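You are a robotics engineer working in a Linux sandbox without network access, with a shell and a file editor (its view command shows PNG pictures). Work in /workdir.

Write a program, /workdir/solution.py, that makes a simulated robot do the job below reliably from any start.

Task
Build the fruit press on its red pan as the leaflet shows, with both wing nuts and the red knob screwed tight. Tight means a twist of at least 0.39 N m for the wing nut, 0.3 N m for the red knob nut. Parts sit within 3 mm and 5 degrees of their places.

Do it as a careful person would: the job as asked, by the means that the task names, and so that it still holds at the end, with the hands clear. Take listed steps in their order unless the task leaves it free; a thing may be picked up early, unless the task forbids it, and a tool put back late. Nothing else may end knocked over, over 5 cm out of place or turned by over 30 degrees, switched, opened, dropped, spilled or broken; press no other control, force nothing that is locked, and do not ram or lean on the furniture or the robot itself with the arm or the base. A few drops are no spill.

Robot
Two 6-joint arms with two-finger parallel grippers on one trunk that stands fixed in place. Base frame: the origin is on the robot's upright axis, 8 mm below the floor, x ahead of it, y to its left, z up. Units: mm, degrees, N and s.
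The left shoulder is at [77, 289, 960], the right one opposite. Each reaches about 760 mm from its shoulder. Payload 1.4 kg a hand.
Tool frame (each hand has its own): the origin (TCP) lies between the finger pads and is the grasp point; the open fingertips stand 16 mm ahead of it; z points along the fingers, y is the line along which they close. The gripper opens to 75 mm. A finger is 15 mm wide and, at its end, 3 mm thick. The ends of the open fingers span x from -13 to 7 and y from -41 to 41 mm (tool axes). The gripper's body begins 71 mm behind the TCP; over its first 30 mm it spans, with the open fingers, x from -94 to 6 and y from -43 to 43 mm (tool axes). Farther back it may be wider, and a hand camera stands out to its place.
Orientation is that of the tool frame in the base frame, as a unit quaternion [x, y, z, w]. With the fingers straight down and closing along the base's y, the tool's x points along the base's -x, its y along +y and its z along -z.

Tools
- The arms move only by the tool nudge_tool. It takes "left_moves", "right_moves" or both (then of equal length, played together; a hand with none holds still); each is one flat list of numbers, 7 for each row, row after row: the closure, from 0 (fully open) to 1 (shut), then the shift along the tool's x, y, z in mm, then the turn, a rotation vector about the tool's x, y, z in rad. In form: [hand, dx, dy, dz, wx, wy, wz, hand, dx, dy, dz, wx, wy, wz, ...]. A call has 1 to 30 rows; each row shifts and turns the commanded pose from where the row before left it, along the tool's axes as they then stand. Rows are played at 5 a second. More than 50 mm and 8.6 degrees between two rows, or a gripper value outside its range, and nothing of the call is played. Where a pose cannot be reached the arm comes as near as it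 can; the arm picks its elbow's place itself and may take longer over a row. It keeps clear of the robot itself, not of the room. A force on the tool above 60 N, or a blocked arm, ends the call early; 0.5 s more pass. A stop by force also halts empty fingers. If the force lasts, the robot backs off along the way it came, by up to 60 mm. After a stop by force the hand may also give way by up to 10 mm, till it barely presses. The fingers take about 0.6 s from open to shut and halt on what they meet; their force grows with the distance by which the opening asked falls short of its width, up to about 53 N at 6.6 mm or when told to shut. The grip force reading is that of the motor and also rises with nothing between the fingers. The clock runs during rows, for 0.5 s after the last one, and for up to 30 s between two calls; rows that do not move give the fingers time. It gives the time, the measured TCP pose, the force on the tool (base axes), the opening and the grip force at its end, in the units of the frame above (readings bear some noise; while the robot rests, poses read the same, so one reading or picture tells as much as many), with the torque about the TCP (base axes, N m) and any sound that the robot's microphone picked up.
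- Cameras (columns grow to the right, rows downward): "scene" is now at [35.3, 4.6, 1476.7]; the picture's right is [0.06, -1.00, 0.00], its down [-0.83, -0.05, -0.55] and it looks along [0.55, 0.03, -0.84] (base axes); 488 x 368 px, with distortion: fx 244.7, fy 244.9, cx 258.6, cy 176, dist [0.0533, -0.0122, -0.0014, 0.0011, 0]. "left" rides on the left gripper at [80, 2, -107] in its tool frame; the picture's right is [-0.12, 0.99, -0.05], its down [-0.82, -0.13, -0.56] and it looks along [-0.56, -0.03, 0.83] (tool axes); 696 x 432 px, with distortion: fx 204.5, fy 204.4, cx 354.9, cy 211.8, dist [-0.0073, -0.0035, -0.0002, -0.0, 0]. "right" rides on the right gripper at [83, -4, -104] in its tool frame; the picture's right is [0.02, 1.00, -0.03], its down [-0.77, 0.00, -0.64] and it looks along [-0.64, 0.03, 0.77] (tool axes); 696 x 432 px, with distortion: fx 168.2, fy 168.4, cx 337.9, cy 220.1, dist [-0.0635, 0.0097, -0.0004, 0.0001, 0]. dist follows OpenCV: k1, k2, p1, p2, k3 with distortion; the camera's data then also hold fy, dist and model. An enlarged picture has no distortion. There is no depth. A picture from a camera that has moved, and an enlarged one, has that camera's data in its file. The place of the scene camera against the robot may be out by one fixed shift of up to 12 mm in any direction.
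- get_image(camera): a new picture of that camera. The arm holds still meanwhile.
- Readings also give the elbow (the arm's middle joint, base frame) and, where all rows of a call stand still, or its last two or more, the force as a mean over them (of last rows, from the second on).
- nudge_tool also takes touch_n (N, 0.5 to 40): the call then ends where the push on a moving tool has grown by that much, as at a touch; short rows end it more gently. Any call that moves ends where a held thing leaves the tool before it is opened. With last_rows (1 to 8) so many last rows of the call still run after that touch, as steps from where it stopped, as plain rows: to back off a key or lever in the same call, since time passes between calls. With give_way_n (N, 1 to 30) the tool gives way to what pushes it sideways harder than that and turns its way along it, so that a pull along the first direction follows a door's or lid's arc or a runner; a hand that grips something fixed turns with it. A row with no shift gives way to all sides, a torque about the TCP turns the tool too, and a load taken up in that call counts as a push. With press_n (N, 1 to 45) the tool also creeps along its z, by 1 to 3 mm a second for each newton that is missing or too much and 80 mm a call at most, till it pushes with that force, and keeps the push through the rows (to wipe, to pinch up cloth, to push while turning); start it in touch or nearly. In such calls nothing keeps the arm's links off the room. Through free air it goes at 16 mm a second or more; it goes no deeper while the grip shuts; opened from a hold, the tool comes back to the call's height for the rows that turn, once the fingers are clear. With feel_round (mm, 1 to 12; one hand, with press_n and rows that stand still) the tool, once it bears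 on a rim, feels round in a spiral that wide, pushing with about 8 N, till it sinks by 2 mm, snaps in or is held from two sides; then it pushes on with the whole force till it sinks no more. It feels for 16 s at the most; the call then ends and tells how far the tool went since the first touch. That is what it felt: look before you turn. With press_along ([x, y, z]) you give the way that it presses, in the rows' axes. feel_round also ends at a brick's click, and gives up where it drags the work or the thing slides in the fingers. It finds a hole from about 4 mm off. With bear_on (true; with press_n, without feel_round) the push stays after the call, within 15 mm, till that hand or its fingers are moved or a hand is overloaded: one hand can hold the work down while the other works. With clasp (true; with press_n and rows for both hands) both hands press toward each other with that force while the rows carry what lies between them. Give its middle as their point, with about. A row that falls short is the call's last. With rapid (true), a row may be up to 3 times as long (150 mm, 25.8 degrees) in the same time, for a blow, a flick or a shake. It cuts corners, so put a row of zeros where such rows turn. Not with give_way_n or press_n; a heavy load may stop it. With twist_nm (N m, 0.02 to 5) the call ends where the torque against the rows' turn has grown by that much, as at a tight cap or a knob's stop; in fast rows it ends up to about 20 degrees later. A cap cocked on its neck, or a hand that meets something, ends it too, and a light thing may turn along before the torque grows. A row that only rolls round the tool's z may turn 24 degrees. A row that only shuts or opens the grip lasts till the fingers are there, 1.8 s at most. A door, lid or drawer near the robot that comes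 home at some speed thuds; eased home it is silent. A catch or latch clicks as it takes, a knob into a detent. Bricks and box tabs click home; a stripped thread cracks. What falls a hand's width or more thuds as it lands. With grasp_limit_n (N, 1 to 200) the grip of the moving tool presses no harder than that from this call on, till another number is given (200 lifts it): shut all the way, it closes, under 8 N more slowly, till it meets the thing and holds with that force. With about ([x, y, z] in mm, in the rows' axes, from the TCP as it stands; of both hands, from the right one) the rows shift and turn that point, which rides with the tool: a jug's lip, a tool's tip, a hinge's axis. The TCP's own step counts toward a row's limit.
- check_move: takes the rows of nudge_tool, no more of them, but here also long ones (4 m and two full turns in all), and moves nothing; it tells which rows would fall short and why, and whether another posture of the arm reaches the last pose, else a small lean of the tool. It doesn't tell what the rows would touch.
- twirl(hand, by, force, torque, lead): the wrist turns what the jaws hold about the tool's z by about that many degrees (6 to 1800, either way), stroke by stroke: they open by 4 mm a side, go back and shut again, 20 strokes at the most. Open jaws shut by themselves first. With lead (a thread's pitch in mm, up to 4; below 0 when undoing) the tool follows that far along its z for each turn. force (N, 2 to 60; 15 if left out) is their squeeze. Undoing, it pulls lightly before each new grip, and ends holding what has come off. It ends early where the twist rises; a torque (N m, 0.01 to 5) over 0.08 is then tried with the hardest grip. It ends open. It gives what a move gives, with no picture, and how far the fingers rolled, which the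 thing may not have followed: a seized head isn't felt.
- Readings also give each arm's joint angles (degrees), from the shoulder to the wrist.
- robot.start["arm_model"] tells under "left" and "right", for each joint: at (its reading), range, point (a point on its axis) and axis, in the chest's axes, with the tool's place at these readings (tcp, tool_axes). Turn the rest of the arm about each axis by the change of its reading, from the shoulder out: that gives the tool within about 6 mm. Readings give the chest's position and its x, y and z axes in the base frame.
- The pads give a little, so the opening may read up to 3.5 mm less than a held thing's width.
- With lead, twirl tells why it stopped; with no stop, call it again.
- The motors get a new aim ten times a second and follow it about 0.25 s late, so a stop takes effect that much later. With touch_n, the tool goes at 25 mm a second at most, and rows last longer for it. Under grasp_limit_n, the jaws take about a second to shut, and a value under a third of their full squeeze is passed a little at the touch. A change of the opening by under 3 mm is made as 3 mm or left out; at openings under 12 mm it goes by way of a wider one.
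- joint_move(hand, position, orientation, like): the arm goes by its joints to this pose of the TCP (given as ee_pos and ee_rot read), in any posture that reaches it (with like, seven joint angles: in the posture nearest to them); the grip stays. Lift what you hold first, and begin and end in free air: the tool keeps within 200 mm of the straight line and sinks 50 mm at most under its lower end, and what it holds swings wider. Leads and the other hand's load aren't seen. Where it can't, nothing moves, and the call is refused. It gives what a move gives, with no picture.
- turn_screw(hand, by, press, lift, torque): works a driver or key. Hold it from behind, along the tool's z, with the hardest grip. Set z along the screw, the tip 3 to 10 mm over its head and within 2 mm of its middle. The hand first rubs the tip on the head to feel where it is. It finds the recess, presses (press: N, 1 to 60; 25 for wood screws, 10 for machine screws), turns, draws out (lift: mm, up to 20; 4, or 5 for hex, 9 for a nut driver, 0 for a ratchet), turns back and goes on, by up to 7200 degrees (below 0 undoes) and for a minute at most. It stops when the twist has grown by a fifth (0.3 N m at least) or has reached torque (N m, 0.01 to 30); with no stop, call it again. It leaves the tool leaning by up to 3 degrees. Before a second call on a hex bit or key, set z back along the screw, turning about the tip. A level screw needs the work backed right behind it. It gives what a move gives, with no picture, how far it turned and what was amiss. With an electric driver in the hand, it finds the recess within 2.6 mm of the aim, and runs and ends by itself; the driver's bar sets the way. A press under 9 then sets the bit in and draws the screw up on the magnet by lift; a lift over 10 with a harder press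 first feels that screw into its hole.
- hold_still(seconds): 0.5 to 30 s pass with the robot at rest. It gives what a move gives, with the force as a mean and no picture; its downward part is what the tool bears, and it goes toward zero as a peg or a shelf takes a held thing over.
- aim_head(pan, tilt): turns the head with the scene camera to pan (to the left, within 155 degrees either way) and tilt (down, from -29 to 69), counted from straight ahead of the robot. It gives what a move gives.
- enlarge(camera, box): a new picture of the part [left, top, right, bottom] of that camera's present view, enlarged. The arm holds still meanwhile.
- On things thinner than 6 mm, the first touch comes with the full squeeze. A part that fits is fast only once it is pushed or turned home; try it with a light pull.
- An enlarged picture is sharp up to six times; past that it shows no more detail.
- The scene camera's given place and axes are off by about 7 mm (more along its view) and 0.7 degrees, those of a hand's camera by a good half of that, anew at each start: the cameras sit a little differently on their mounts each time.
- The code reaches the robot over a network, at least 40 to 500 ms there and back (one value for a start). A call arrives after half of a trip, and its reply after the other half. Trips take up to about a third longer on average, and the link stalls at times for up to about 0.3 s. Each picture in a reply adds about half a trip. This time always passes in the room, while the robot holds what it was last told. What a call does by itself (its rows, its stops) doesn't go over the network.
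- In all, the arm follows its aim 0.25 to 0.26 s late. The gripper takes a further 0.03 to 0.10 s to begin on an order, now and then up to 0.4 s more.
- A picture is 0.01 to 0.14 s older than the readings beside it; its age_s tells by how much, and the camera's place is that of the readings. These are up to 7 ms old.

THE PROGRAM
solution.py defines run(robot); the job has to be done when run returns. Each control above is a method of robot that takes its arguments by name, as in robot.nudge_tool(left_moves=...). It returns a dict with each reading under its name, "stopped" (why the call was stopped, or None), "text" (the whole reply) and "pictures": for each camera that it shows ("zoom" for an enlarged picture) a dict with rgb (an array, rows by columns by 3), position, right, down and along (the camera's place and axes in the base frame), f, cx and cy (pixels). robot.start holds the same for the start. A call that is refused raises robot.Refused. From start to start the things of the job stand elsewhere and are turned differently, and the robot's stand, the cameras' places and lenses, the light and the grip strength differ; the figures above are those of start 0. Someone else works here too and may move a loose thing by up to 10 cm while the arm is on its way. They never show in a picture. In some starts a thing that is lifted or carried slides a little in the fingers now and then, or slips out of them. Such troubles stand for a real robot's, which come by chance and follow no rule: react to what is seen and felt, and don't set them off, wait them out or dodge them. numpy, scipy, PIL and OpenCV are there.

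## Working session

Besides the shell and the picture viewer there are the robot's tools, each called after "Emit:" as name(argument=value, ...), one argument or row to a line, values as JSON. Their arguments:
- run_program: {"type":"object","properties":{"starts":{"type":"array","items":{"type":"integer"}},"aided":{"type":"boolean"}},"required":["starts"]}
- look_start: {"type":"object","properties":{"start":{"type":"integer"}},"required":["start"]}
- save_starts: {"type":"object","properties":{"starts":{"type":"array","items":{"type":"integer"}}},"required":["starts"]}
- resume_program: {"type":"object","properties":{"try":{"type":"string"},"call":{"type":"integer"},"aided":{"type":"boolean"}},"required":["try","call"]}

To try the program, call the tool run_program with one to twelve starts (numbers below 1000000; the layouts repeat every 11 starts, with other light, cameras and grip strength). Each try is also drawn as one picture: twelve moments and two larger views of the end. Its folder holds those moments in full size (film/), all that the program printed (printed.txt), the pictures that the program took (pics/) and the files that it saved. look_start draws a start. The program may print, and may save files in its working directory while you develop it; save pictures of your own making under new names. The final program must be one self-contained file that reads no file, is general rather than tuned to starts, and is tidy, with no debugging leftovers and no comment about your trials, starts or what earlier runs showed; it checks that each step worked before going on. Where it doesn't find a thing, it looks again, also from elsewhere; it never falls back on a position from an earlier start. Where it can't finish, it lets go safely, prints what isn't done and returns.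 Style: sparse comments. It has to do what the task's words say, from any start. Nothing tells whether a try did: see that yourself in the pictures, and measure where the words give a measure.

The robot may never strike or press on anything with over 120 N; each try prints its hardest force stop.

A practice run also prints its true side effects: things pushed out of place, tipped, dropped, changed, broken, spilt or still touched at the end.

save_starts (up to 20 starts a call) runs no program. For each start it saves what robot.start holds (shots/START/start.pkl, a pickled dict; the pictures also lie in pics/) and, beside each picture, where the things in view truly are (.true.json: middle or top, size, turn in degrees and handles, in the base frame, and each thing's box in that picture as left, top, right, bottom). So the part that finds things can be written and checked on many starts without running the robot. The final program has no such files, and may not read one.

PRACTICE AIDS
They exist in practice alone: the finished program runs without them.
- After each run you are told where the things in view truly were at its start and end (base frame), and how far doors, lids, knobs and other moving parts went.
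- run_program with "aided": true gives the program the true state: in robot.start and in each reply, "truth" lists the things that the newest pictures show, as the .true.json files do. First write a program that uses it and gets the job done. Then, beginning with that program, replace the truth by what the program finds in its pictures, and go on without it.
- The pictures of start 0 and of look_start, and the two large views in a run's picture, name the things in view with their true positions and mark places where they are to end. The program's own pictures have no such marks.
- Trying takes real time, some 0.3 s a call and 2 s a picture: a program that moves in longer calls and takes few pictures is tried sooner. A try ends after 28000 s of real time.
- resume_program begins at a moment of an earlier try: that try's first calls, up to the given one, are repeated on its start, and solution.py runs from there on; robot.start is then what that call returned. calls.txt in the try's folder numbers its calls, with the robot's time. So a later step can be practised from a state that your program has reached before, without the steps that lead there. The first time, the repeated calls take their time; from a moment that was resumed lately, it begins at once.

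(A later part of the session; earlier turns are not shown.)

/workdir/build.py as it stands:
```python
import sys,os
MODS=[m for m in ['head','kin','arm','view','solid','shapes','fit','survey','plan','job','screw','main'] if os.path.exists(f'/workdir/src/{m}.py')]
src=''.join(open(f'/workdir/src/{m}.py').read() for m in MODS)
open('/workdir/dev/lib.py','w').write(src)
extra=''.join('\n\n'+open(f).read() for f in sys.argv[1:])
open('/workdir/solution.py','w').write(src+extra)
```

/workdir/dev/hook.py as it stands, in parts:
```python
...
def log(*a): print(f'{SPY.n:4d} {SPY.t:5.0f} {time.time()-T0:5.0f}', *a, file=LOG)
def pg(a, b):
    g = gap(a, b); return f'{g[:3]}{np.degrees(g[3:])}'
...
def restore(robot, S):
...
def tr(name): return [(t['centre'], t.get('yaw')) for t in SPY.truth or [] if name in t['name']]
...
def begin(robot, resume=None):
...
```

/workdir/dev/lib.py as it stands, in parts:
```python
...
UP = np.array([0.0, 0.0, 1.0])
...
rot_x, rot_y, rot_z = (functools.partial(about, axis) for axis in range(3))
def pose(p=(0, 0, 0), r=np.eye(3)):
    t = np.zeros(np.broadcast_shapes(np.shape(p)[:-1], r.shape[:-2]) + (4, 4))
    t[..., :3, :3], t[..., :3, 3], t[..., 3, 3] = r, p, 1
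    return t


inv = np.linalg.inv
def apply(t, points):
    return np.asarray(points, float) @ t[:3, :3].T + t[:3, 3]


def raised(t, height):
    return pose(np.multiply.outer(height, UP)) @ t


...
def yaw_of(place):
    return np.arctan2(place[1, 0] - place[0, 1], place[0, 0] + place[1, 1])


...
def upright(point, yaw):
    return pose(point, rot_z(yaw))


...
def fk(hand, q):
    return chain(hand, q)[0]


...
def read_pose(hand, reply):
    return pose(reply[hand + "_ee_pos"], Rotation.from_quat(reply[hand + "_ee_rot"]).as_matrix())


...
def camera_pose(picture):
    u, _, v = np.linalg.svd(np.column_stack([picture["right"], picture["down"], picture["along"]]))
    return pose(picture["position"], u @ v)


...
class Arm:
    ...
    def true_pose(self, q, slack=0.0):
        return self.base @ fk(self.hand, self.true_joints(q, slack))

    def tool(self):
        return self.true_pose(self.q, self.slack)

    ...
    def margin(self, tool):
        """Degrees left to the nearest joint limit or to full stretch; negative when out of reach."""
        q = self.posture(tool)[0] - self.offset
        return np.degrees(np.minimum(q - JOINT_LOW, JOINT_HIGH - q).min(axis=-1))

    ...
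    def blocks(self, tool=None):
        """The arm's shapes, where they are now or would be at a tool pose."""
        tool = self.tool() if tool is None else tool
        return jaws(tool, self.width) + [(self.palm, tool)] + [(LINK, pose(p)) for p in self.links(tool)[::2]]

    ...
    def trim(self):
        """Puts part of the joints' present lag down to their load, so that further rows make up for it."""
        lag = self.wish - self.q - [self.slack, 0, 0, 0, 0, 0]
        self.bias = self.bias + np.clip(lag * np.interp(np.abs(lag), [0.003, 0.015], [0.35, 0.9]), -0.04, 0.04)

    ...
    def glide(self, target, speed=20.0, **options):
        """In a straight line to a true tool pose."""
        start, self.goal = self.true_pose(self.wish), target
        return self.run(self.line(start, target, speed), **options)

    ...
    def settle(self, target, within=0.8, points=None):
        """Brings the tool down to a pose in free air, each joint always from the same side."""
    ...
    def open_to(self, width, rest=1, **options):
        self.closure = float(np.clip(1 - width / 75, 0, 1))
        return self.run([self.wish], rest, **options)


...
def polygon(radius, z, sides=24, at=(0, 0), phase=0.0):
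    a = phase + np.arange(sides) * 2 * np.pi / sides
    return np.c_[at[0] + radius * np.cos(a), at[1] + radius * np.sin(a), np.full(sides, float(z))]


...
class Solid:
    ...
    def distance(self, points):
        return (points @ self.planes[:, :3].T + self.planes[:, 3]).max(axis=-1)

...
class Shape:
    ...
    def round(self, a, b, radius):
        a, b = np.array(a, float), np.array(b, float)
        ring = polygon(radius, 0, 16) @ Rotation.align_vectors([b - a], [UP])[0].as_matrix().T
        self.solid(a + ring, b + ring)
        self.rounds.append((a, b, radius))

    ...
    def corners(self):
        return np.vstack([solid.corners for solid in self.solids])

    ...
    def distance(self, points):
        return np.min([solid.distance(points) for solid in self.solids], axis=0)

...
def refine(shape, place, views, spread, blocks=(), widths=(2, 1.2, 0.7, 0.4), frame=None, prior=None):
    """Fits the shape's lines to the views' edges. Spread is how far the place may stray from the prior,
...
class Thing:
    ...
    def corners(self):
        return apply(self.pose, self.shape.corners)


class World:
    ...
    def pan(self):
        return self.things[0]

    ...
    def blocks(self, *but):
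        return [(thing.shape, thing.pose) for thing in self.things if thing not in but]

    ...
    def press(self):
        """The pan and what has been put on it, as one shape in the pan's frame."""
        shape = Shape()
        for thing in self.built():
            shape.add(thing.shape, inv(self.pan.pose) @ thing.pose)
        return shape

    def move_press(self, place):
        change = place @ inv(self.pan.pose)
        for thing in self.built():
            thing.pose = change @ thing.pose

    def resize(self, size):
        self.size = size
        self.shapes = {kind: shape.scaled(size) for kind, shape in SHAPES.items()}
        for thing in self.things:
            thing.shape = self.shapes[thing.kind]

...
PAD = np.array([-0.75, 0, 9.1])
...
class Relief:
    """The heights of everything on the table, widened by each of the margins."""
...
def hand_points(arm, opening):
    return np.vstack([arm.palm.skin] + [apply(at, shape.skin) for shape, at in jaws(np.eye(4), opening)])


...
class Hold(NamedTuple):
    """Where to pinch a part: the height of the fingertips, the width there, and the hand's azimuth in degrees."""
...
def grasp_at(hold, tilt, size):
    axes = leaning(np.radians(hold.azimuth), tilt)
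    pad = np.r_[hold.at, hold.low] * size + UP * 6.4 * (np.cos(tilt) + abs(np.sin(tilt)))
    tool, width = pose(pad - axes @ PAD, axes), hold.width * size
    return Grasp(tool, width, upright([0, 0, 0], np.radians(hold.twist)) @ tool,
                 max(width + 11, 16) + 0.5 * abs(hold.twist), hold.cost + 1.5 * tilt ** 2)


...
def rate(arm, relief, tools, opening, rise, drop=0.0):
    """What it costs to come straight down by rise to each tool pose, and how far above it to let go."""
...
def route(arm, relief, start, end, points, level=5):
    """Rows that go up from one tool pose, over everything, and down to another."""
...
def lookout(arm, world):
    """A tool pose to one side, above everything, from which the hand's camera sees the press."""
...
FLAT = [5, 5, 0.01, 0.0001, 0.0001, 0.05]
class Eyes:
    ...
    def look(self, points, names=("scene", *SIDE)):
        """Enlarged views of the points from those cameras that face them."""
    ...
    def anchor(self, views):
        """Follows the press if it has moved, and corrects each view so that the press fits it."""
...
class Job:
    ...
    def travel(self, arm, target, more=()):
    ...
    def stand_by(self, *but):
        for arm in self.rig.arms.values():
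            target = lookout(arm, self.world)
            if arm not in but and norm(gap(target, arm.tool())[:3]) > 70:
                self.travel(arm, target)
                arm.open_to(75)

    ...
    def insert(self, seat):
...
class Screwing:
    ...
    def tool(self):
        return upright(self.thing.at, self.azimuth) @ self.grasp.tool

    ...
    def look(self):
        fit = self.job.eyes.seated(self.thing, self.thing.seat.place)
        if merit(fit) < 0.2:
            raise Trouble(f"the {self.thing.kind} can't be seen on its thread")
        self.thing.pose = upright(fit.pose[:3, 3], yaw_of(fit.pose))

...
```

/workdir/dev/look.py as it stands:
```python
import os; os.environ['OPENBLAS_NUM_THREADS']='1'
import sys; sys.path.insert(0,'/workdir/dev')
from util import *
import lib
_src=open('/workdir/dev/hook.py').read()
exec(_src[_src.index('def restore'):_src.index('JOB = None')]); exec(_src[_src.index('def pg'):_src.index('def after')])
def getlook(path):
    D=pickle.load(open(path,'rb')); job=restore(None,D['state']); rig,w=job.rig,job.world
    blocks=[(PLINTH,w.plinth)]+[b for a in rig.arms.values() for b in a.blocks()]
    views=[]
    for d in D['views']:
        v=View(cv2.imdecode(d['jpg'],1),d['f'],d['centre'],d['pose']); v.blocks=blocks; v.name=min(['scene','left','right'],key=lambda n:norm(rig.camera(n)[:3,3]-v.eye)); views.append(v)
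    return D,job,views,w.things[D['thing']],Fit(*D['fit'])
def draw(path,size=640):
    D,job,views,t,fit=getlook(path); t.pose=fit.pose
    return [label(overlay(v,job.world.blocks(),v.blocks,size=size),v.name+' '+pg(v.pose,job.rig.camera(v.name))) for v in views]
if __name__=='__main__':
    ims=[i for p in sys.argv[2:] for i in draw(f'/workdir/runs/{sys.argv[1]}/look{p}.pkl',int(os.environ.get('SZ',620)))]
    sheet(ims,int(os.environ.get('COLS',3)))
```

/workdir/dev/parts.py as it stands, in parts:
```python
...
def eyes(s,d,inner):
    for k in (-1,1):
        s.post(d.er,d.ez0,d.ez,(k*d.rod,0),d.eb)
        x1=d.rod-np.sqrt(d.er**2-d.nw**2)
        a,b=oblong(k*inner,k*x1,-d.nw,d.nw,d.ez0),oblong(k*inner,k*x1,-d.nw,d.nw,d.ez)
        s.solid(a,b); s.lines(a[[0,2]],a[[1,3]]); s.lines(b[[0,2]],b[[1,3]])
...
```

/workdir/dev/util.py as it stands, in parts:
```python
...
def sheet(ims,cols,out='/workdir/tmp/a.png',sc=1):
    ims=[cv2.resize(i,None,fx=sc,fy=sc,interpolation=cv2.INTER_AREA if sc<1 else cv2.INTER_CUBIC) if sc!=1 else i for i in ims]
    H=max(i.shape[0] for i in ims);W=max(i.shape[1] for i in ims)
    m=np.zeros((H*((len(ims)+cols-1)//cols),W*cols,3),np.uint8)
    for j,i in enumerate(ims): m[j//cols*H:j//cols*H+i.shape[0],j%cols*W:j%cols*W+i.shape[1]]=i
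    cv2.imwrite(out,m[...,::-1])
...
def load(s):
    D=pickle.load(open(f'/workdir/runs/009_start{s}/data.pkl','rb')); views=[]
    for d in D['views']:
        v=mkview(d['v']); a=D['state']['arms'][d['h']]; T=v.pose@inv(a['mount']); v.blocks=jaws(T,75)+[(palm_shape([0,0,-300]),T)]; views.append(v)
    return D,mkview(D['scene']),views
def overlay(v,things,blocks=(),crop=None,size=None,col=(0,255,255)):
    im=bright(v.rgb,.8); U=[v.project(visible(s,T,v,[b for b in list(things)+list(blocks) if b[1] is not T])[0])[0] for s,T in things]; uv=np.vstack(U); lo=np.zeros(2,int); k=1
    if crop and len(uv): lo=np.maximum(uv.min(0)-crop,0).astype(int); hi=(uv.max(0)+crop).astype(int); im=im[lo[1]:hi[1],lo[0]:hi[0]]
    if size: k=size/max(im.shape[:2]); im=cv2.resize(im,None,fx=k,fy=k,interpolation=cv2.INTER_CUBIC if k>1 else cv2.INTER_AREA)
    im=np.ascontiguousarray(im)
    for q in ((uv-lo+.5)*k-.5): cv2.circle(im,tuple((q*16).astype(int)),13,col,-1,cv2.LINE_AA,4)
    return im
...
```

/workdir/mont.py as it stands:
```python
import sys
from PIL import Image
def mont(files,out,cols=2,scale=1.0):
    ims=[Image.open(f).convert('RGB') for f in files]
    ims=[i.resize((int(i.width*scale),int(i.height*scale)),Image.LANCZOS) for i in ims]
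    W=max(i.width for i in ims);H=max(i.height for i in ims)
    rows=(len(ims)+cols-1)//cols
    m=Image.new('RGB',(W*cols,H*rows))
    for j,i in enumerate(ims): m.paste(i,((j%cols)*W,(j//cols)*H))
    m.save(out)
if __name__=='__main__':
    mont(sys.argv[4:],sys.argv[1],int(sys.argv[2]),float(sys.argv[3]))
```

```bash
cd /workdir; cut -c1-150 runs/022_start4/log.txt | grep -v anchor | head -130
```

```text
 454     0     1 MOVE nut [ 242.  -152.1  745.6] right direct cost 2.6 tilt 30 w 19.1 short 0.0
 458   894     7     standing q0.58 s1.5 [ 0.5  0.2 -0.5][-0.1  0.1  0.7]
 463   905    13     gripped 18.1 [-1.  -0.4  1. ] [-0.7 -0.7 -0.2]
 467   910    22     in_hand q0.62 s1.8 [0.6 0.2 0.1][-0.9 -0.6  0.8]
 471   920    31     aimed [-0.1  0.  -2.4] [ 0.  -0.8  0.2]
 472   923    35     sink 7.9 [-0.3  0.2 -2.5] [1.8 0.3 0.2] 18.1
 473   924    40     sink 5.0 [ 0.4 -0.2 -0.6] [3.6 2.3 0.2] 18.1
 478   928    51   SEATED nut q0.55 s2.9 [-0.3  0.4  4.2][ 0.8 -0.   1.1]
 478   928    51 STATE 478 
 478   928    52 SCREW nut left [ 30. 275. 365.]
 485   950    67     held 4.9 [ 1.9  0.5 -0.3][-0.4 -2.   1.7] [ 0.  -0.4 -0.7]
 490   955   102   SEATED nut q0.68 s1.3 [-0.2  1.1  4.8][ 0.5 -0.2  1.6]
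 490   955   102     pan [([445.0, -61.0, 841.0], -88.0)]
 493   966   144     swing 363 [ 0.1 -0.1  4.6][-0.3 -0.3  0.2] [-2.3  2.1 -0.8] tw 0.01 w 58.6 H [1.8 0.6 1.7]
 495   972   172     swing 275 [0.9 1.2 4.4][-0.5  0.2  0.9] [-2.3 -0.2 -0.3] tw 0.02 w 42.1 H [1.9 0.6 1.8]
 495   972   172   STROKE False [-0.5  1.8  4.5][  0.    0.  -86.8]
 497   977   193     swing 364 [-1.2  0.4  2.1][0.1 0.1 0.2] [-0.8  0.3  0.6] tw -0.00 w 58.3 H [1.9 0.6 1.8]
 499   983   220     swing 275 [0.5 0.6 2.5][-0.2  0.   0.1] [-1.6 -0.3 -0.5] tw 0.03 w 17.8 H [1.9 0.6 1.8]
 499   983   220   STROKE False [-0.3  2.2  4.2][  -0.   -0. -176.]
 501   988   240     swing 365 [-0.4 -0.7  1.6][-0.2  0.1 -0.2] [ 0.6  0.6 -0.7] tw -0.00 w 57.8 H [1.8 0.6 1.8]
 503   994   265     swing 275 [0.3 0.4 2. ][-0.4  0.   0.2] [-1.8 -0.2 -0.7] tw 0.04 w 42.4 H [1.8 0.6 1.8]
 503   994   265   STROKE False [-0.2  2.5  3.9][ 0.   0.  93.9]
 505  1000   286     swing 365 [-0.1  0.   0.2][ 0.3 -0.1 -0.1] [-0.5  0.4 -0.6] tw 0.01 w 58.3 H [1.8 0.6 1.8]
 507  1006   314     swing 275 [0.4 0.3 0.5][-0.2  0.1 -0.3] [-1.   0.5  0.9] tw 0.04 w 18.1 H [1.9 0.4 1.8]
 507  1006   314   STROKE False [-0.1  2.7  3.6][0.  0.  4.4]
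 509  1012   335     swing 365 [1.3 0.1 0.1][0.2 0.1 0.1] [-0.9  0.9  0.4] tw -0.04 w 58.1 H [1.9 0.4 1.8]
 511  1018   361     swing 275 [ 0.1 -0.8  0.4][-0.6 -0.1  0.1] [-2.2  1.5 -0.3] tw 0.04 w 42.4 H [1.8 0.5 1.8]
 511  1018   361   STROKE False [-0.1  2.8  3.3][  0.    0.  -85.7]
 515  1020   376   SEATED nut q0.67 s0.9 [0.1 2.1 3.3][-0.6 -0.5 92.5]
 515  1020   376     pan [([445.0, -61.0, 841.0], -88.0)]
 516  1029   402     swing 363 [-1.2  0.6 -1.6][-0.1  0.2 -0.2] [ 1.1 -1.  -0.1] tw -0.03 w 58.6 H [1.9 0.4 1.7]
 518  1034   424     swing 275 [ 0.6  0.9 -0.7][0.  0.2 0.2] [-1.2 -0.2  1.2] tw -0.01 w 18.1 H [1.9 0.4 1.7]
 518  1034   424   STROKE False [0.1 2.5 3. ][0.  0.  3.9]
 520  1040   443     swing 365 [ 0.4 -0.6  2.2][-0.2 -0.6  0.1] [-0.9  0.9 -0.7] tw -0.04 w 58.1 H [1.8 0.5 1.8]
 522  1046   465     swing 275 [0.5 0.  2.4][-0.3 -0.2  0.2] [-2.1  2.2  0.5] tw -0.00 w 42.4 H [1.8 0.5 1.8]
 522  1046   465   STROKE False [-0.3  2.9  2.6][  0.    0.  -86.1]
 524  1051   482     swing 365 [-0.3 -0.3  0.7][ 0.   0.3 -0.3] [-0.9  0.8 -0.5] tw -0.03 w 58.3 H [1.9 0.5 1.8]
 526  1057   504     swing 275 [0.  0.1 0.4][-0.  0.  0.] [-2.1  0.7 -0.8] tw 0.07 w 18.1 H [1.9 0.5 1.8]
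 526  1057   504   STROKE False [-0.2  3.   2.3][  -0.    -0.  -175.9]
 528  1063   524     swing 365 [-0.2  0.3 -1.7][0.1 0.1 0.1] [-1.   0.2  0.6] tw 0.01 w 58.1 H [1.9 0.5 1.8]
 530  1069   547     swing 275 [ 0.1 -0.4 -0.7][-0.1 -0.1  0. ] [-1.7  0.2  0.9] tw 0.07 w 42.4 H [1.8 0.6 1.8]
 530  1069   547   STROKE False [-0.3  3.   2. ][ 0.   0.  94.1]
 532  1074   566     swing 365 [0.2 0.5 0.1][ 0.1  0.1 -0.2] [-0.6  0.8  0.5] tw 0.02 w 58.6 H [1.8 0.6 1.8]
 534  1080   590     swing 275 [ 0.1 -0.8  0.2][-0.4  0.1  0.2] [-0.4  0.9  1.6] tw 0.01 w 17.8 H [1.8 0.6 1.8]
 534  1080   590   STROKE False [-0.1  3.   1.7][0.  0.  3.9]
 538  1082   604   SEATED nut q0.32 s1.0 [0.2 0.3 1. ][-1.3  0.1 -2.9]
 538  1082   604     pan [([445.0, -61.0, 841.0], -88.0)]
 539  1091   629     swing 358 [-0.4 -0.5 -0.3][ 0.  -0.1 -0.1] [ 1.  -1.2  0.1] tw -0.00 w 57.8 H [1.8 0.6 1.8]
 541  1097   653     swing 275 [2.3 2.5 0.9][ 0.1 -0.2  0.7] [-2.4  0.5  0.9] tw -0.01 w 42.7 H [1.8 0.6 1.8]
 541  1097   653   STROKE False [-0.1  2.1  0.7][  0.    0.  -86.6]
 543  1102   678     swing 364 [0.1 0.3 0.1][-0.1  0.   0. ] [-0.2  0.4 -0.9] tw -0.02 w 58.6 H [1.8 0.6 1.8]
 545  1108   708     swing 275 [0.9 0.6 0.6][ 0.3  0.1 -0.2] [-0.3 -0.2  0.3] tw 0.02 w 18.6 H [1.8 0.6 1.8]
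 545  1108   708   STROKE False [-0.3  2.8  0.4][  -0.    -0.  -175.8]
 547  1114   729     swing 365 [ 0.6 -0.1  1.4][-0.1 -0.3  0. ] [-1.2  2.5 -1.6] tw -0.01 w 58.6 H [1.8 0.6 1.8]
 549  1120   753     swing 275 [ 0.4 -0.2  1.6][-0.4 -0.1  0.2] [-1.3  0.1  0.5] tw 0.04 w 42.7 H [1.8 0.6 1.8]
 549  1120   753   STROKE False [-0.5  3.   0.1][ 0.  0. 94.]
 551  1125   772     swing 365 [ 0.3  0.4 -0.3][ 0.   0.2 -0.1] [-0.4  1.4 -1.3] tw -0.02 w 58.6 H [1.8 0.6 1.8]
 553  1131   794     swing 275 [-0.  -0.8  0. ][-0.2  0.1 -0.2] [-0.2 -0.8  0.5] tw 0.04 w 18.6 H [1.7 0.6 1.8]
 553  1131   794   STROKE False [-0.3  2.9 -0.2][0.  0.  4.3]
 555  1136   813     swing 365 [ 0.5 -1.  -0.4][0.  0.  0.2] [-1.   1.1 -0.9] tw 0.00 w 58.6 H [1.7 0.6 1.8]
 557  1144   841     swing 275 [0.  0.  0.1][ 0.1 -0.2  0.1] [-0.9  0.3 -0.3] tw 0.04 w 42.7 H [1.7 0.6 1.8]
 557  1144   841   STROKE False [-0.2  3.  -0.5][  0.    0.  -85.8]
 561  1145   855   SEATED nut q0.63 s0.9 [ 0.1  2.5 -0.3][-0.3 -0.4 97.5]
 561  1145   855     pan [([445.0, -61.0, 841.0], -88.0)]
 562  1154   882     swing 365 [-0.4  1.  -0.4][ 0.1  0.1 -0.1] [-0.4  0.7  0.2] tw -0.03 w 58.6 H [1.7 0.6 1.8]
 564  1162   911     swing 275 [0.5 0.3 0.4][-0.1 -0.   0.2] [-1.1 -0.3 -1.2] tw 0.05 w 18.4 H [1.7 0.6 1.8]
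 564  1162   911   STROKE False [-0.2  2.8 -0.6][0.  0.  7.3]
 566  1167   930     swing 365 [-0.   0.5 -0. ][-0.1 -0.2 -0.2] [-2.7  1.8 -0.6] tw -0.01 w 58.3 H [1.7 0.6 1.8]
 568  1174   956     swing 275 [0.2 0.4 0.3][0.1 0.1 0.2] [-1.5 -0.5 -0.5] tw 0.01 w 42.7 H [1.7 0.6 1.8]
 568  1174   956   STROKE False [-0.5  3.  -1. ][  0.    0.  -82.8]
 570  1180   975     swing 365 [-0.3  0.6 -0.1][0.  0.  0.2] [ 2.8 -0.7  0.6] tw 0.03 w 58.6 H [1.7 0.6 1.8]
 572  1186   999     swing 275 [0.1 0.1 0.8][0.1 0.1 0.6] [-2.  -0.4  0.6] tw 0.12 w 18.4 H [1.7 0.6 1.8]
 572  1186   999   STROKE False [-0.6  3.1 -1.3][  -0.    -0.  -173.5]
 574  1191  1017     swing 365 [ 0.8 -0.8  1. ][-0.  -0.1  0.1] [-1.5  0.7 -1. ] tw 0.01 w 58.3 H [1.7 0.6 1.8]
 576  1196  1032   !! nudge_tool stopped in row 4 (left hand): the torque grew by the amount asked; the commanded pose is now the measured one ['stopp
 576  1196  1032     swing 275 [0. 0. 0.][0. 0. 0.] [ 0.6 -1.6  0.3] tw -0.08 w 42.7 H [1.5 1.1 2.6]
 577  1198  1038     swing 339 [ 0.8 -0.2  0.6][ 0.1  0.1 -1.5] [ 0.6 -1.5  0.3] tw 0.20 w 42.7 H [1.5 1.2 2.6]
 578  1200  1045     swing 329 [ 0.8 -0.1  0.6][ 0.1 -0.1 -2.7] [ 0.3 -1.5  1.1] tw 0.44 w 42.7 H [1.5 1.1 2.6]
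 579  1202  1051     swing 324 [ 0.6 -0.3  0.8][-0.  -0.2 -3. ] [-0.5 -1.   1.1] tw 0.52 w 42.7 H [1.5 1.1 2.6]
 580  1203  1058     swing 321 [ 0.3 -0.5  1. ][-0.2 -0.3 -3.2] [-1.8 -0.9 -0.2] tw 0.61 w 42.7 H [1.7 1.1 2.7]
 581  1205  1064     swing 317 [ 0.4 -0.5  1. ][-0.2 -0.3 -4.1] [-2.5 -1.9  0.9] tw 0.68 w 42.7 H [1.7 1.1 2.8]
 581  1205  1064   STROKE True [ 0.1  2.9 -1.4][  0.    0.  142.9]
 586  1216  1087 STATE 586 
 586  1216  1087 MOVE nut [217.2  -7.3 746. ] right direct cost 1.3 tilt 38 w 19.1 short 0.0
 590  1222  1092     standing q0.56 s1.2 [ 0.1 -0.  -0.1][-0.1  0.   0.1]
 594  1230  1097     gripped 18.1 [ 0.8 -0.3 -1.4] [ 0.2 -0.1  2.2]
 598  1235  1106     in_hand q0.64 s2.2 [ 0.7 -0.   0.6][0.2 0.4 1.5]
 600  1242  1112     aimed [ 0.3 -0.6  0.7] [0.  0.5 0.3]
 601  1245  1116     sink 7.9 [-0.3 -0.5  1.5] [-0.5  0.3 -0.4] 18.1
 602  1246  1120     sink 5.0 [0.2 0.1 0.4] [1.4 1.  1.2] 18.1
 607  1249  1127     PRESS MOVED [450.  -59.8 758.9] 91.7
 607  1249  1131   SEATED nut q0.61 s2.9 [0.  0.1 4.8][ 0.8 -0.3 -0.3]
 607  1249  1131 STATE 607 
 607  1249  1133 SCREW nut right [ 15. -25.  65.]
 614  1275  1150     held 5.1 [1.4 3.9 1. ][0.  0.7 2.4] [-4.6  0.5  2.3]
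 619  1281  1175   SEATED nut q0.18 s2.0 [-0.1  0.2  5.9][-0.3  0.4 97.8]
 619  1281  1175 Traceback (most recent call last):
  File "solution.py", line 2117, in run
    Screwing(job,[t for t in w.of(kind) if t.seat is seat][0]).run(); save(job)
    ~~~~~~~~~~~~~~~~~~~~~~~~~~~~~~~~~~~~~~~~~~~~~~~~~~~~~~~~~~~~~~^^
  File "solution.py", line 2014, in run
    self.look()
    ~~~~~~~~~^^
  File "solution.py", line 2050, in new
    r = old(s, *a, **k); fn(s, r, *a); return r
  File "solution.py", line 1966, in look
    raise Trouble(f"the {self.thing.kind} can't be seen on its thread")
<run_path>.Trouble: the nut can't be seen on its thread

 619  1281  1175 STATE 619 
```

```bash
cd /workdir && ls runs/022_start4/film runs/022_start4/pics | tail -32; tail -14 runs/022_start4/calls.txt | cut -c1-200; python3 dev/look.py 022_start4 619_seat 538_seat
```

```text
590_zoom.json
590_zoom.png
591_zoom.json
591_zoom.png
613_zoom.json
613_zoom.png
614_zoom.json
614_zoom.png
615_zoom.json
615_zoom.png
645_zoom.json
645_zoom.png
646_zoom.json
646_zoom.png
652_zoom.json
652_zoom.png
653_zoom.json
653_zoom.png
654_zoom.json
654_zoom.png
661_zoom.json
661_zoom.png
662_zoom.json
662_zoom.png
663_zoom.json
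663_zoom.png
673_zoom.json
673_zoom.png
674_zoom.json
674_zoom.png
675_zoom.json
675_zoom.png
606 1250.0 s enlarge
607 1250.5 s enlarge
608 1261.5 s nudge_tool
609 1263.2 s nudge_tool
610 1264.6 s nudge_tool
611 1269.5 s nudge_tool
612 1271.5 s nudge_tool
613 1273.6 s nudge_tool
614 1275.4 s nudge_tool
615 1276.8 s nudge_tool
616 1280.7 s nudge_tool
617 1281.0 s enlarge
618 1281.5 s enlarge
619 1282.0 s enlarge
```

View /workdir/tmp/a.png

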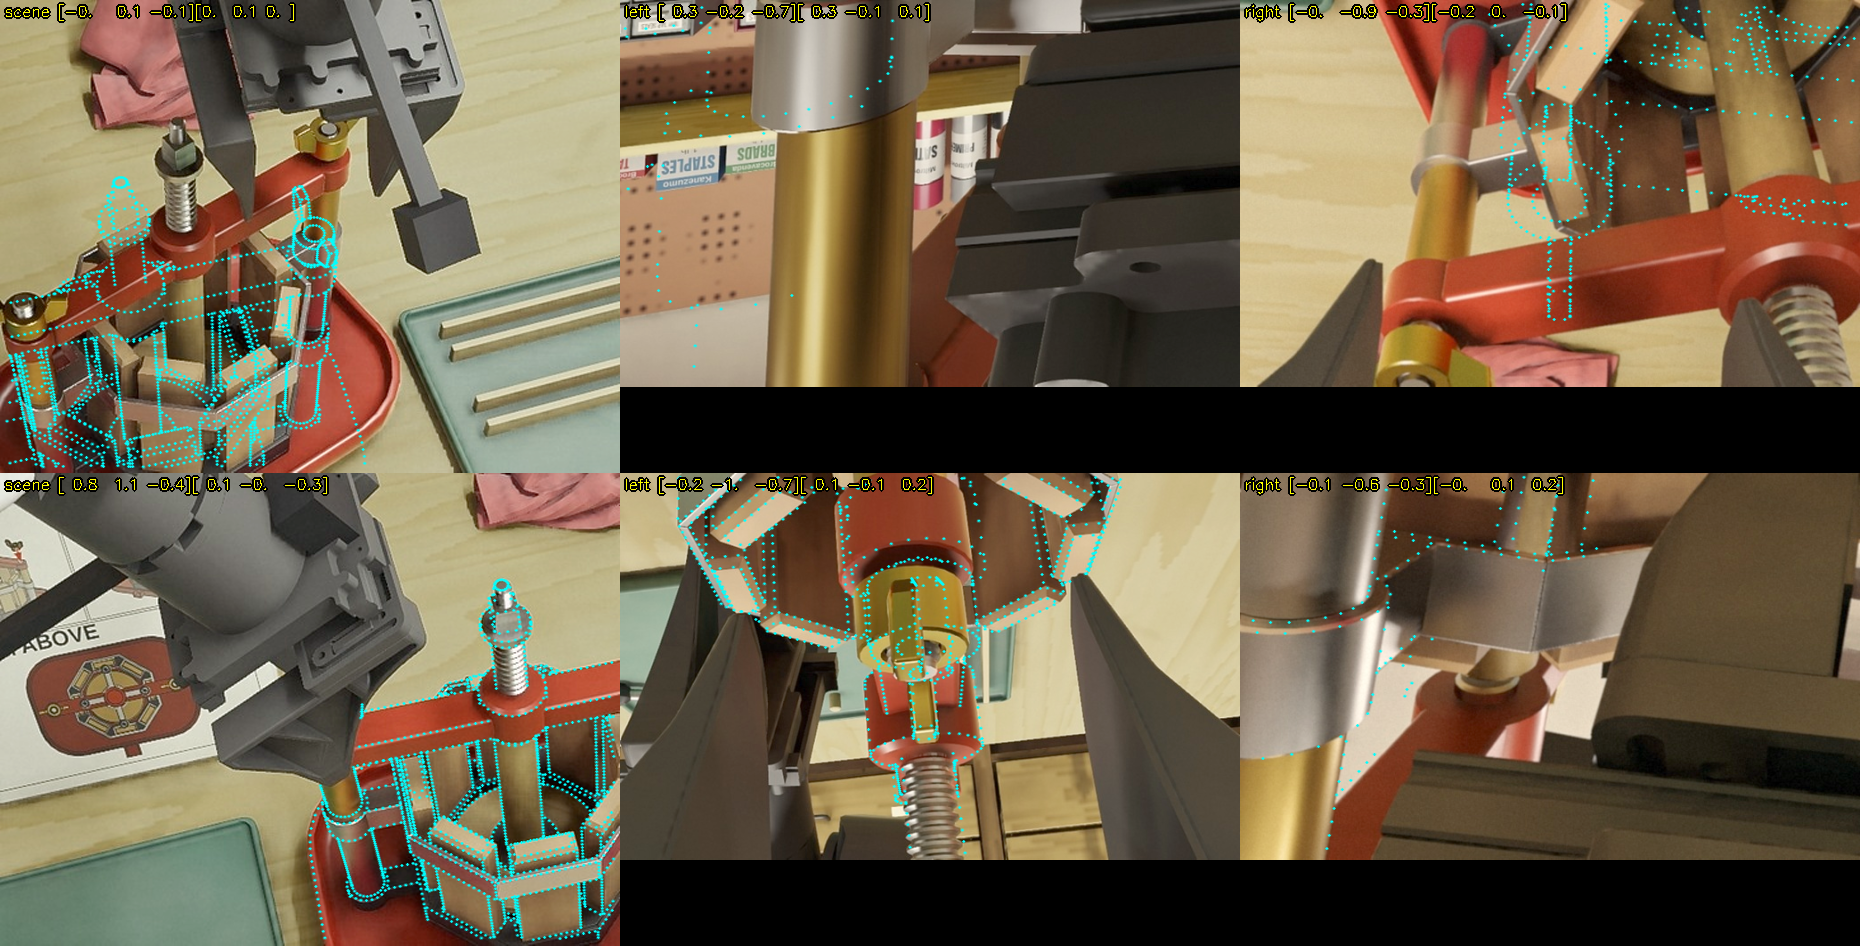

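```bash
cd /workdir && ls runs/022_start4/film; cat > tmp/o5.py <<'E'
import sys; sys.path.insert(0,'/workdir/dev')
from look import *
for n in (607,619):
    job=restore(None,pickle.load(open(f'/workdir/runs/022_start4/state{n}.pkl','rb')))
    for a in job.rig.arms.values(): print(n,a.hand,a.tool()[:3,3],pg(a.goal,a.tool()),np.degrees(a.q),a.width,a.force)
E
python3 tmp/o5.py; python3 mont.py tmp/a.png 2 1 $(ls runs/022_start4/film/* | tail -2)
```

```text
00_886s.png
01_936s.png
02_936s.png
03_989s.png
04_1042s.png
05_1097s.png
06_1097s.png
07_1155s.png
08_1218s.png
09_1282s.png
10_1282s.png
11_1282s.png
607 left [ 337.5  319.2 1052.4] [ 2.5  1.2 -0.4][ 0.2  0.1 -0.4] [19.3 -7.  97.6 73.5 41.2 61. ] 58.6 [ 0.3 -0.7  0.5]
607 right [ 455.  -153.9  966.6] [-2.6 -0.9 -1.9][-0.3  0.5 -0.3] [ 10.6  26.7  74.6  69.6 -38.3 -77.9] 25.1 [0.8 0.6 1.3]
619 left [515.5  32.3 776.1] [1.4 3.9 1. ][0.  0.7 2.4] [-21.7  51.9  83.4  13.6  35.   30.3] 5.1 [-2.2  0.   1.7]
619 right [ 451.4 -147.6  965.2] [-1.8 -2.1  1.5][-0.4 -0.4  0.2] [20.7 29.4 68.  67.1  3.9 20.8] 59.1 [0.7 0.7 0.6]
```

View /workdir/tmp/a.png

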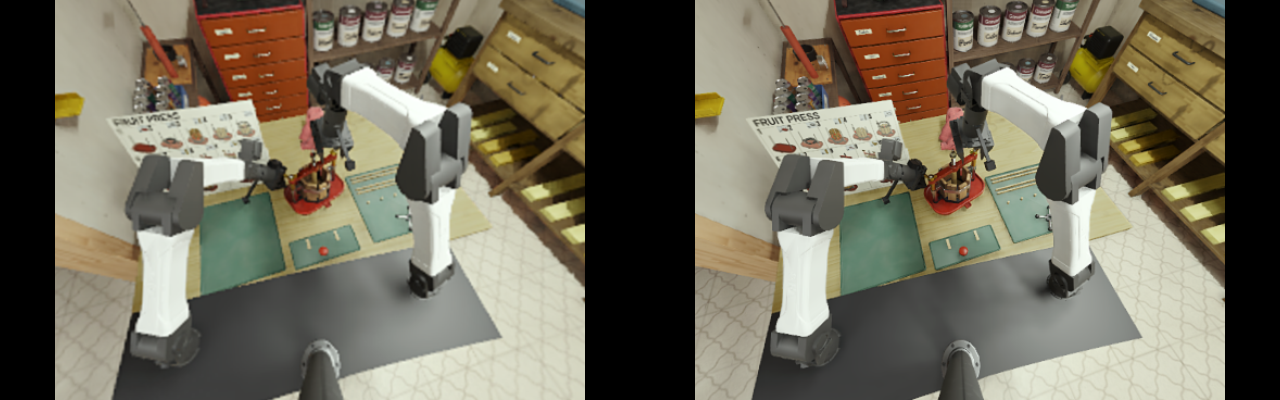

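```bash
cd /workdir && cat > tmp/o5.py <<'E'
import sys; sys.path.insert(0,'/workdir/dev')
from look import *
D,job,views,t,fit=getlook('/workdir/runs/022_start4/look619_seat.pkl'); w=job.world
print([(t['name'],t['centre'],t['yaw']) for t in D['truth'] if t['name'] in ('press pan','foot ring')])
f=refine(w.press(),upright([481.5,-90.8,758.9],np.radians(114)),[views[0],views[2]],FLAT,widths=(4,3,2,1.2)); print(f.pose[:3,3],np.degrees(yaw_of(f.pose)),f.quality)
a=job.rig.arms['left']; print(apply(inv(f.pose)@a.tool(),[PAD,[0,0,15],[0,0,-10]]), apply(inv(w.pan.pose)@a.tool(),[PAD]))
job=restore(None,pickle.load(open(f'/workdir/runs/022_start4/state607.pkl','rb'))); w=job.world; a=job.rig.arms['right']; P=hand_points(a,25)
rows=route(a,Relief(w),a.true_pose(a.wish),lookout(a,w),P); press=w.press()
for q in rows: T=a.true_pose(q); print(T[:3,3],np.degrees(q),press.distance(apply(inv(w.pan.pose)@T,P)).min().round())
E
python3 tmp/o5.py
```

```text
[('press pan', [477.0, -96.0, 841.0], -66.0), ('foot ring', [486.0, -92.0, 775.0], 114.0)]
[481.6 -92.6 758.9] 113.10686917833173 0.40208298566593387
[[ 94.5 -79.7  11.3]
 [ 90.9 -79.3   6.7]
 [108.7 -80.7  24.2]] [[ 83.4 -70.4  11.4]]
[ 452.4 -154.9  979.7] [ 10.7  26.7  71.7  72.9 -38.  -77.5] 29.0
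[ 453.4 -167.5  983.6] [  8.8  25.7  72.3  73.  -38.4 -77.3] 33.0
[ 454.1 -193.   991.5] [  4.9  23.8  73.5  73.3 -39.2 -76.9] 41.0
[ 452.3 -224.8 1001.1] [ -0.1  21.4  75.1  73.6 -40.2 -76.4] 51.0
[ 447.6 -256.5 1010.5] [ -5.3  18.9  76.7  73.9 -41.3 -75.8] 63.0
[ 440.  -287.6 1019.7] [-10.6  16.3  78.4  74.3 -42.4 -75.2] 82.0
[ 429.4 -317.8 1028.7] [-16.   13.7  80.1  74.6 -43.5 -74.6] 108.0
[ 416.2 -346.4 1037.2] [-21.6  11.   81.8  75.  -44.6 -74. ] 132.0
[ 400.7 -372.7 1045.1] [-27.1   8.3  83.6  75.3 -45.7 -73.4] 154.0
[ 383.3 -396.5 1052.6] [-32.7   5.6  85.3  75.7 -46.8 -72.8] 173.0
[ 364.3 -417.8 1059.5] [-38.3   2.8  87.1  76.1 -48.  -72.2] 190.0
[ 348.3 -432.9 1064.6] [-42.8   0.7  88.5  76.4 -48.9 -71.8] 200.0
[ 340.  -439.8 1067. ] [-45.   -0.4  89.2  76.5 -49.3 -71.5] 203.0
[ 340.  -439.8 1052. ] [-45.1  -1.2  93.4  73.1 -49.3 -71.6] 200.0
```

```bash
cd /workdir && cat runs/022_start4/pics/674_zoom.json | tr -d ' \n' | cut -c1-400; echo; cat > tmp/o5.py <<'E'
import sys,json; sys.path.insert(0,'/workdir/dev')
from look import *
st=pickle.load(open('/workdir/shots/4/start.pkl','rb')); M=inv(read_pose('left',st))@camera_pose(st['pictures']['left'])
D,job,views,t,fit=getlook('/workdir/runs/022_start4/look619_seat.pkl'); w=job.world; a=job.rig.arms['left']
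print((fk('left',a.q)@M)[:3,3])
w.move_press(upright([481.6,-92.6,758.9],np.radians(113.1)))
sheet([overlay(v,w.blocks()+a.blocks()[:2],v.blocks,size=620) for v in views],3)
E
python3 tmp/o5.py; python3 -c "
import cv2
a=cv2.imread('runs/022_start4/film.png')[600:]; b=cv2.imread('tmp/a.png'); a=cv2.resize(a,(b.shape[1],int(a.shape[0]*b.shape[1]/a.shape[1]))); cv2.imwrite('tmp/a.png',cv2.vconcat([b,a]))"
```

```text
{"position":[475.4,160.0,794.1],"right":[0.9306,0.3623,-0.0532],"down":[0.0834,-0.068,0.9942],"along":[0.3566,-0.9296,-0.0935],"f":1069.3,"cx":852.6,"cy":-444.9,"age_s":0.042}

[475.3 159.9 794. ]
```

View /workdir/tmp/a.png

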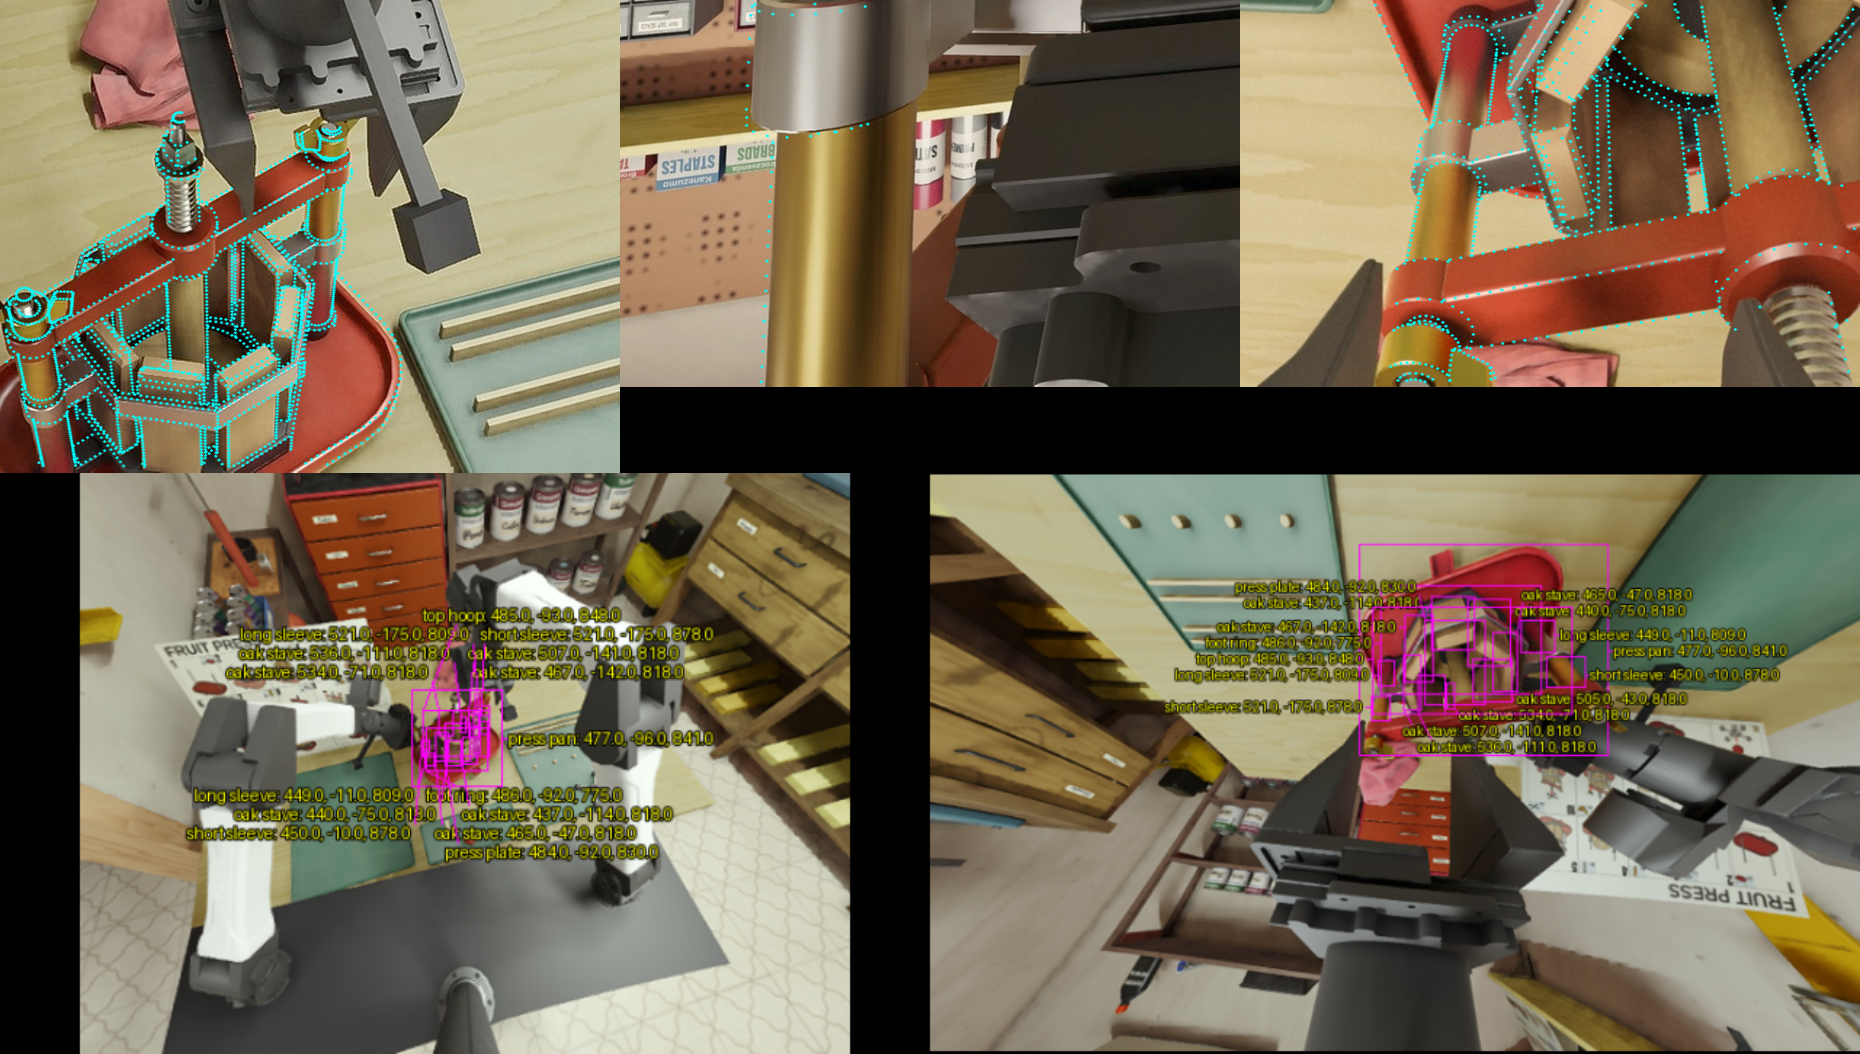

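```bash
cd /workdir && cat > tmp/t13.py <<'E'
def snap(job,tag,p,names,r=45):
    vs=job.eyes.look(p+np.vstack([polygon(r,-r,4),polygon(r,r,4)]),names)
    for i,v in enumerate(vs): cv2.imwrite(f'{tag}_{i}.jpg',v.rgb[...,::-1])
    log(tag,tr('pan'))
def run(robot):
    job=begin(robot); w=job.world; arm=job.rig.arms['left']
    try:
        job.stand_by(arm)
        for ang in (85,65):
            a=np.radians(-ang); way=rot_z(a)[:,0]
            rim=upright((np.sign(way)*[65.2,26.2,0]+48.5*way)*w.size+3.3*UP,a)@pose(r=rot_y(.11))@grasp_at(Hold(0,0,0,-90),np.radians(45),w.size).tool
            T=w.pan.pose@rim; log(T[:3,3],arm.margin(T),rate(arm,Relief(w),T[None],22,35))
            N=['left']; arm.open_to(22); job.travel(arm,raised(T,25)); snap(job,f'a{ang}',T[:3,3],N)
            arm.settle(arm.goal,1.5); arm.trim(); arm.glide(T,8); log(pg(arm.goal,arm.tool()),arm.force); snap(job,f'b{ang}',T[:3,3],N)
            arm.open_to(0,3); log(pg(arm.goal,arm.tool()),arm.force,arm.width); snap(job,f'c{ang}',T[:3,3],N)
            arm.open_to(22,2); arm.glide(raised(arm.goal,25),10); job.eyes.anchor(job.eyes.look(w.pan.corners()))
    except Exception as e:
        log(traceback.format_exc()); print(repr(e))
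E
python3 build.py dev/hook.py tmp/t13.py
```

```text
(no output)
```

Emit:
resume_program(
  try="016_start4",
  call=454,
  aided=true,
)

```text
start 4: the program ran to its end; ended at 930 s after 28 calls; force stops 0; side effects: none; picture: runs/023_start4/film.png
truly, at the start (base frame, mm): press pan middle [446.0, -61.0, 841.0], turned -89.0 degrees; foot ring middle [283.0, 207.0, 763.0], turned 96.0 degrees; oak stave middle [444.0, -282.0, 802.0], turned 95.0 degrees; oak stave middle [422.0, -335.0, 802.0], turned 99.0 degrees; oak stave middle [454.0, -396.0, 802.0], turned 95.0 degrees; oak stave middle [578.0, -409.0, 797.0], turned -60.0 degrees; oak stave middle [487.0, -403.0, 802.0], turned 117.0 degrees; oak stave middle [482.0, -326.0, 802.0], turned 80.0 degrees; oak stave middle [567.0, -345.0, 797.0], turned -55.0 degrees; oak stave middle [619.0, -358.0, 797.0], turned -83.0 degrees; long sleeve middle [388.0, -261.0, 785.0], turned 15.0 degrees; short sleeve middle [412.0, -396.0, 776.0], turned 53.0 degrees; long sleeve middle [366.0, -304.0, 785.0], turned 15.0 degrees; short sleeve middle [388.0, -450.0, 776.0], turned -96.0 degrees; top hoop middle [439.0, 200.0, 763.0], turned 94.0 degrees; press plate middle [294.0, -309.0, 817.0], turned 65.0 degrees
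truly, at the end (base frame, mm): press pan middle [445.0, -62.0, 841.0], turned -88.0 degrees; foot ring middle [455.0, -62.0, 775.0], turned 92.0 degrees; oak stave middle [402.0, -64.0, 818.0], turned 92.0 degrees; oak stave middle [419.0, -101.0, 818.0], turned -43.0 degrees; oak stave middle [508.0, -61.0, 818.0], turned -88.0 degrees; oak stave middle [416.0, -26.0, 818.0], turned 47.0 degrees; oak stave middle [491.0, -24.0, 818.0], turned 137.0 degrees; oak stave middle [456.0, -115.0, 818.0], turned -179.0 degrees; oak stave middle [453.0, -9.0, 818.0], turned 2.0 degrees; oak stave middle [494.0, -98.0, 818.0], turned 47.0 degrees; long sleeve middle [452.0, 27.0, 809.0], turned 46.0 degrees; short sleeve middle [457.0, -152.0, 878.0], turned 155.0 degrees; long sleeve middle [456.0, -152.0, 809.0], turned 20.0 degrees; short sleeve middle [452.0, 28.0, 878.0], turned -77.0 degrees; top hoop middle [454.0, -62.0, 848.0], turned 92.0 degrees; press plate middle [454.0, -61.0, 830.0], turned 55.0 degrees
state 454 0.0010075331449365121
```

```bash
cd /workdir && cut -c1-200 runs/023_start4/log.txt; python3 mont.py tmp/a.png 3 0.8 runs/023_start4/{a85,b85,c85,a65,b65,c65}_0.jpg
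```

```text
 456   893     5 [526.5  19.1 777. ] 27.677606414287077 (array([2.2]), array([0.]))
 459   899    10 a85 [([446.0, -61.0, 841.0], -89.0)]
 461   904    13 [0.  0.6 1.4][-0.2  0.1  0.1] [0.4 0.1 0.3]
 462   904    14 b85 [([446.0, -61.0, 841.0], -89.0)]
 463   906    19 [-1.5  0.4  2.1][-0.2  1.4  1.7] [-3.   1.6  1.1] 5.7
 464   906    21 c85 [([446.0, -61.0, 841.0], -89.0)]
 469   910    30     anchor q0.52 s2.5 [-0.5 -0.5  0. ][ 0.  -0.  -0.2]
 469   910    30 [519.3  35.5 777. ] 45.7284710142353 (array([5.]), array([0.]))
 472   918    35 a65 [([446.0, -61.0, 841.0], -89.0)]
 474   922    40 [-1.4  0.3 -1.7][-0.   0.3  0.1] [-1.   0.4  0.5]
 475   922    42 b65 [([446.0, -61.0, 841.0], -89.0)]
 476   924    50 [-3.9  0.3 -4.7][1.2 0.8 1.3] [-1.3  3.2  4.5] 7.8
 477   924    52 c65 [([445.0, -62.0, 841.0], -88.0)]
 482   928    62     PRESS MOVED [450.3 -61.  758.9] 91.5
 482   928    63     anchor q0.53 s2.7 [ 0. -0.  0.][ 0.  0. -0.]
```

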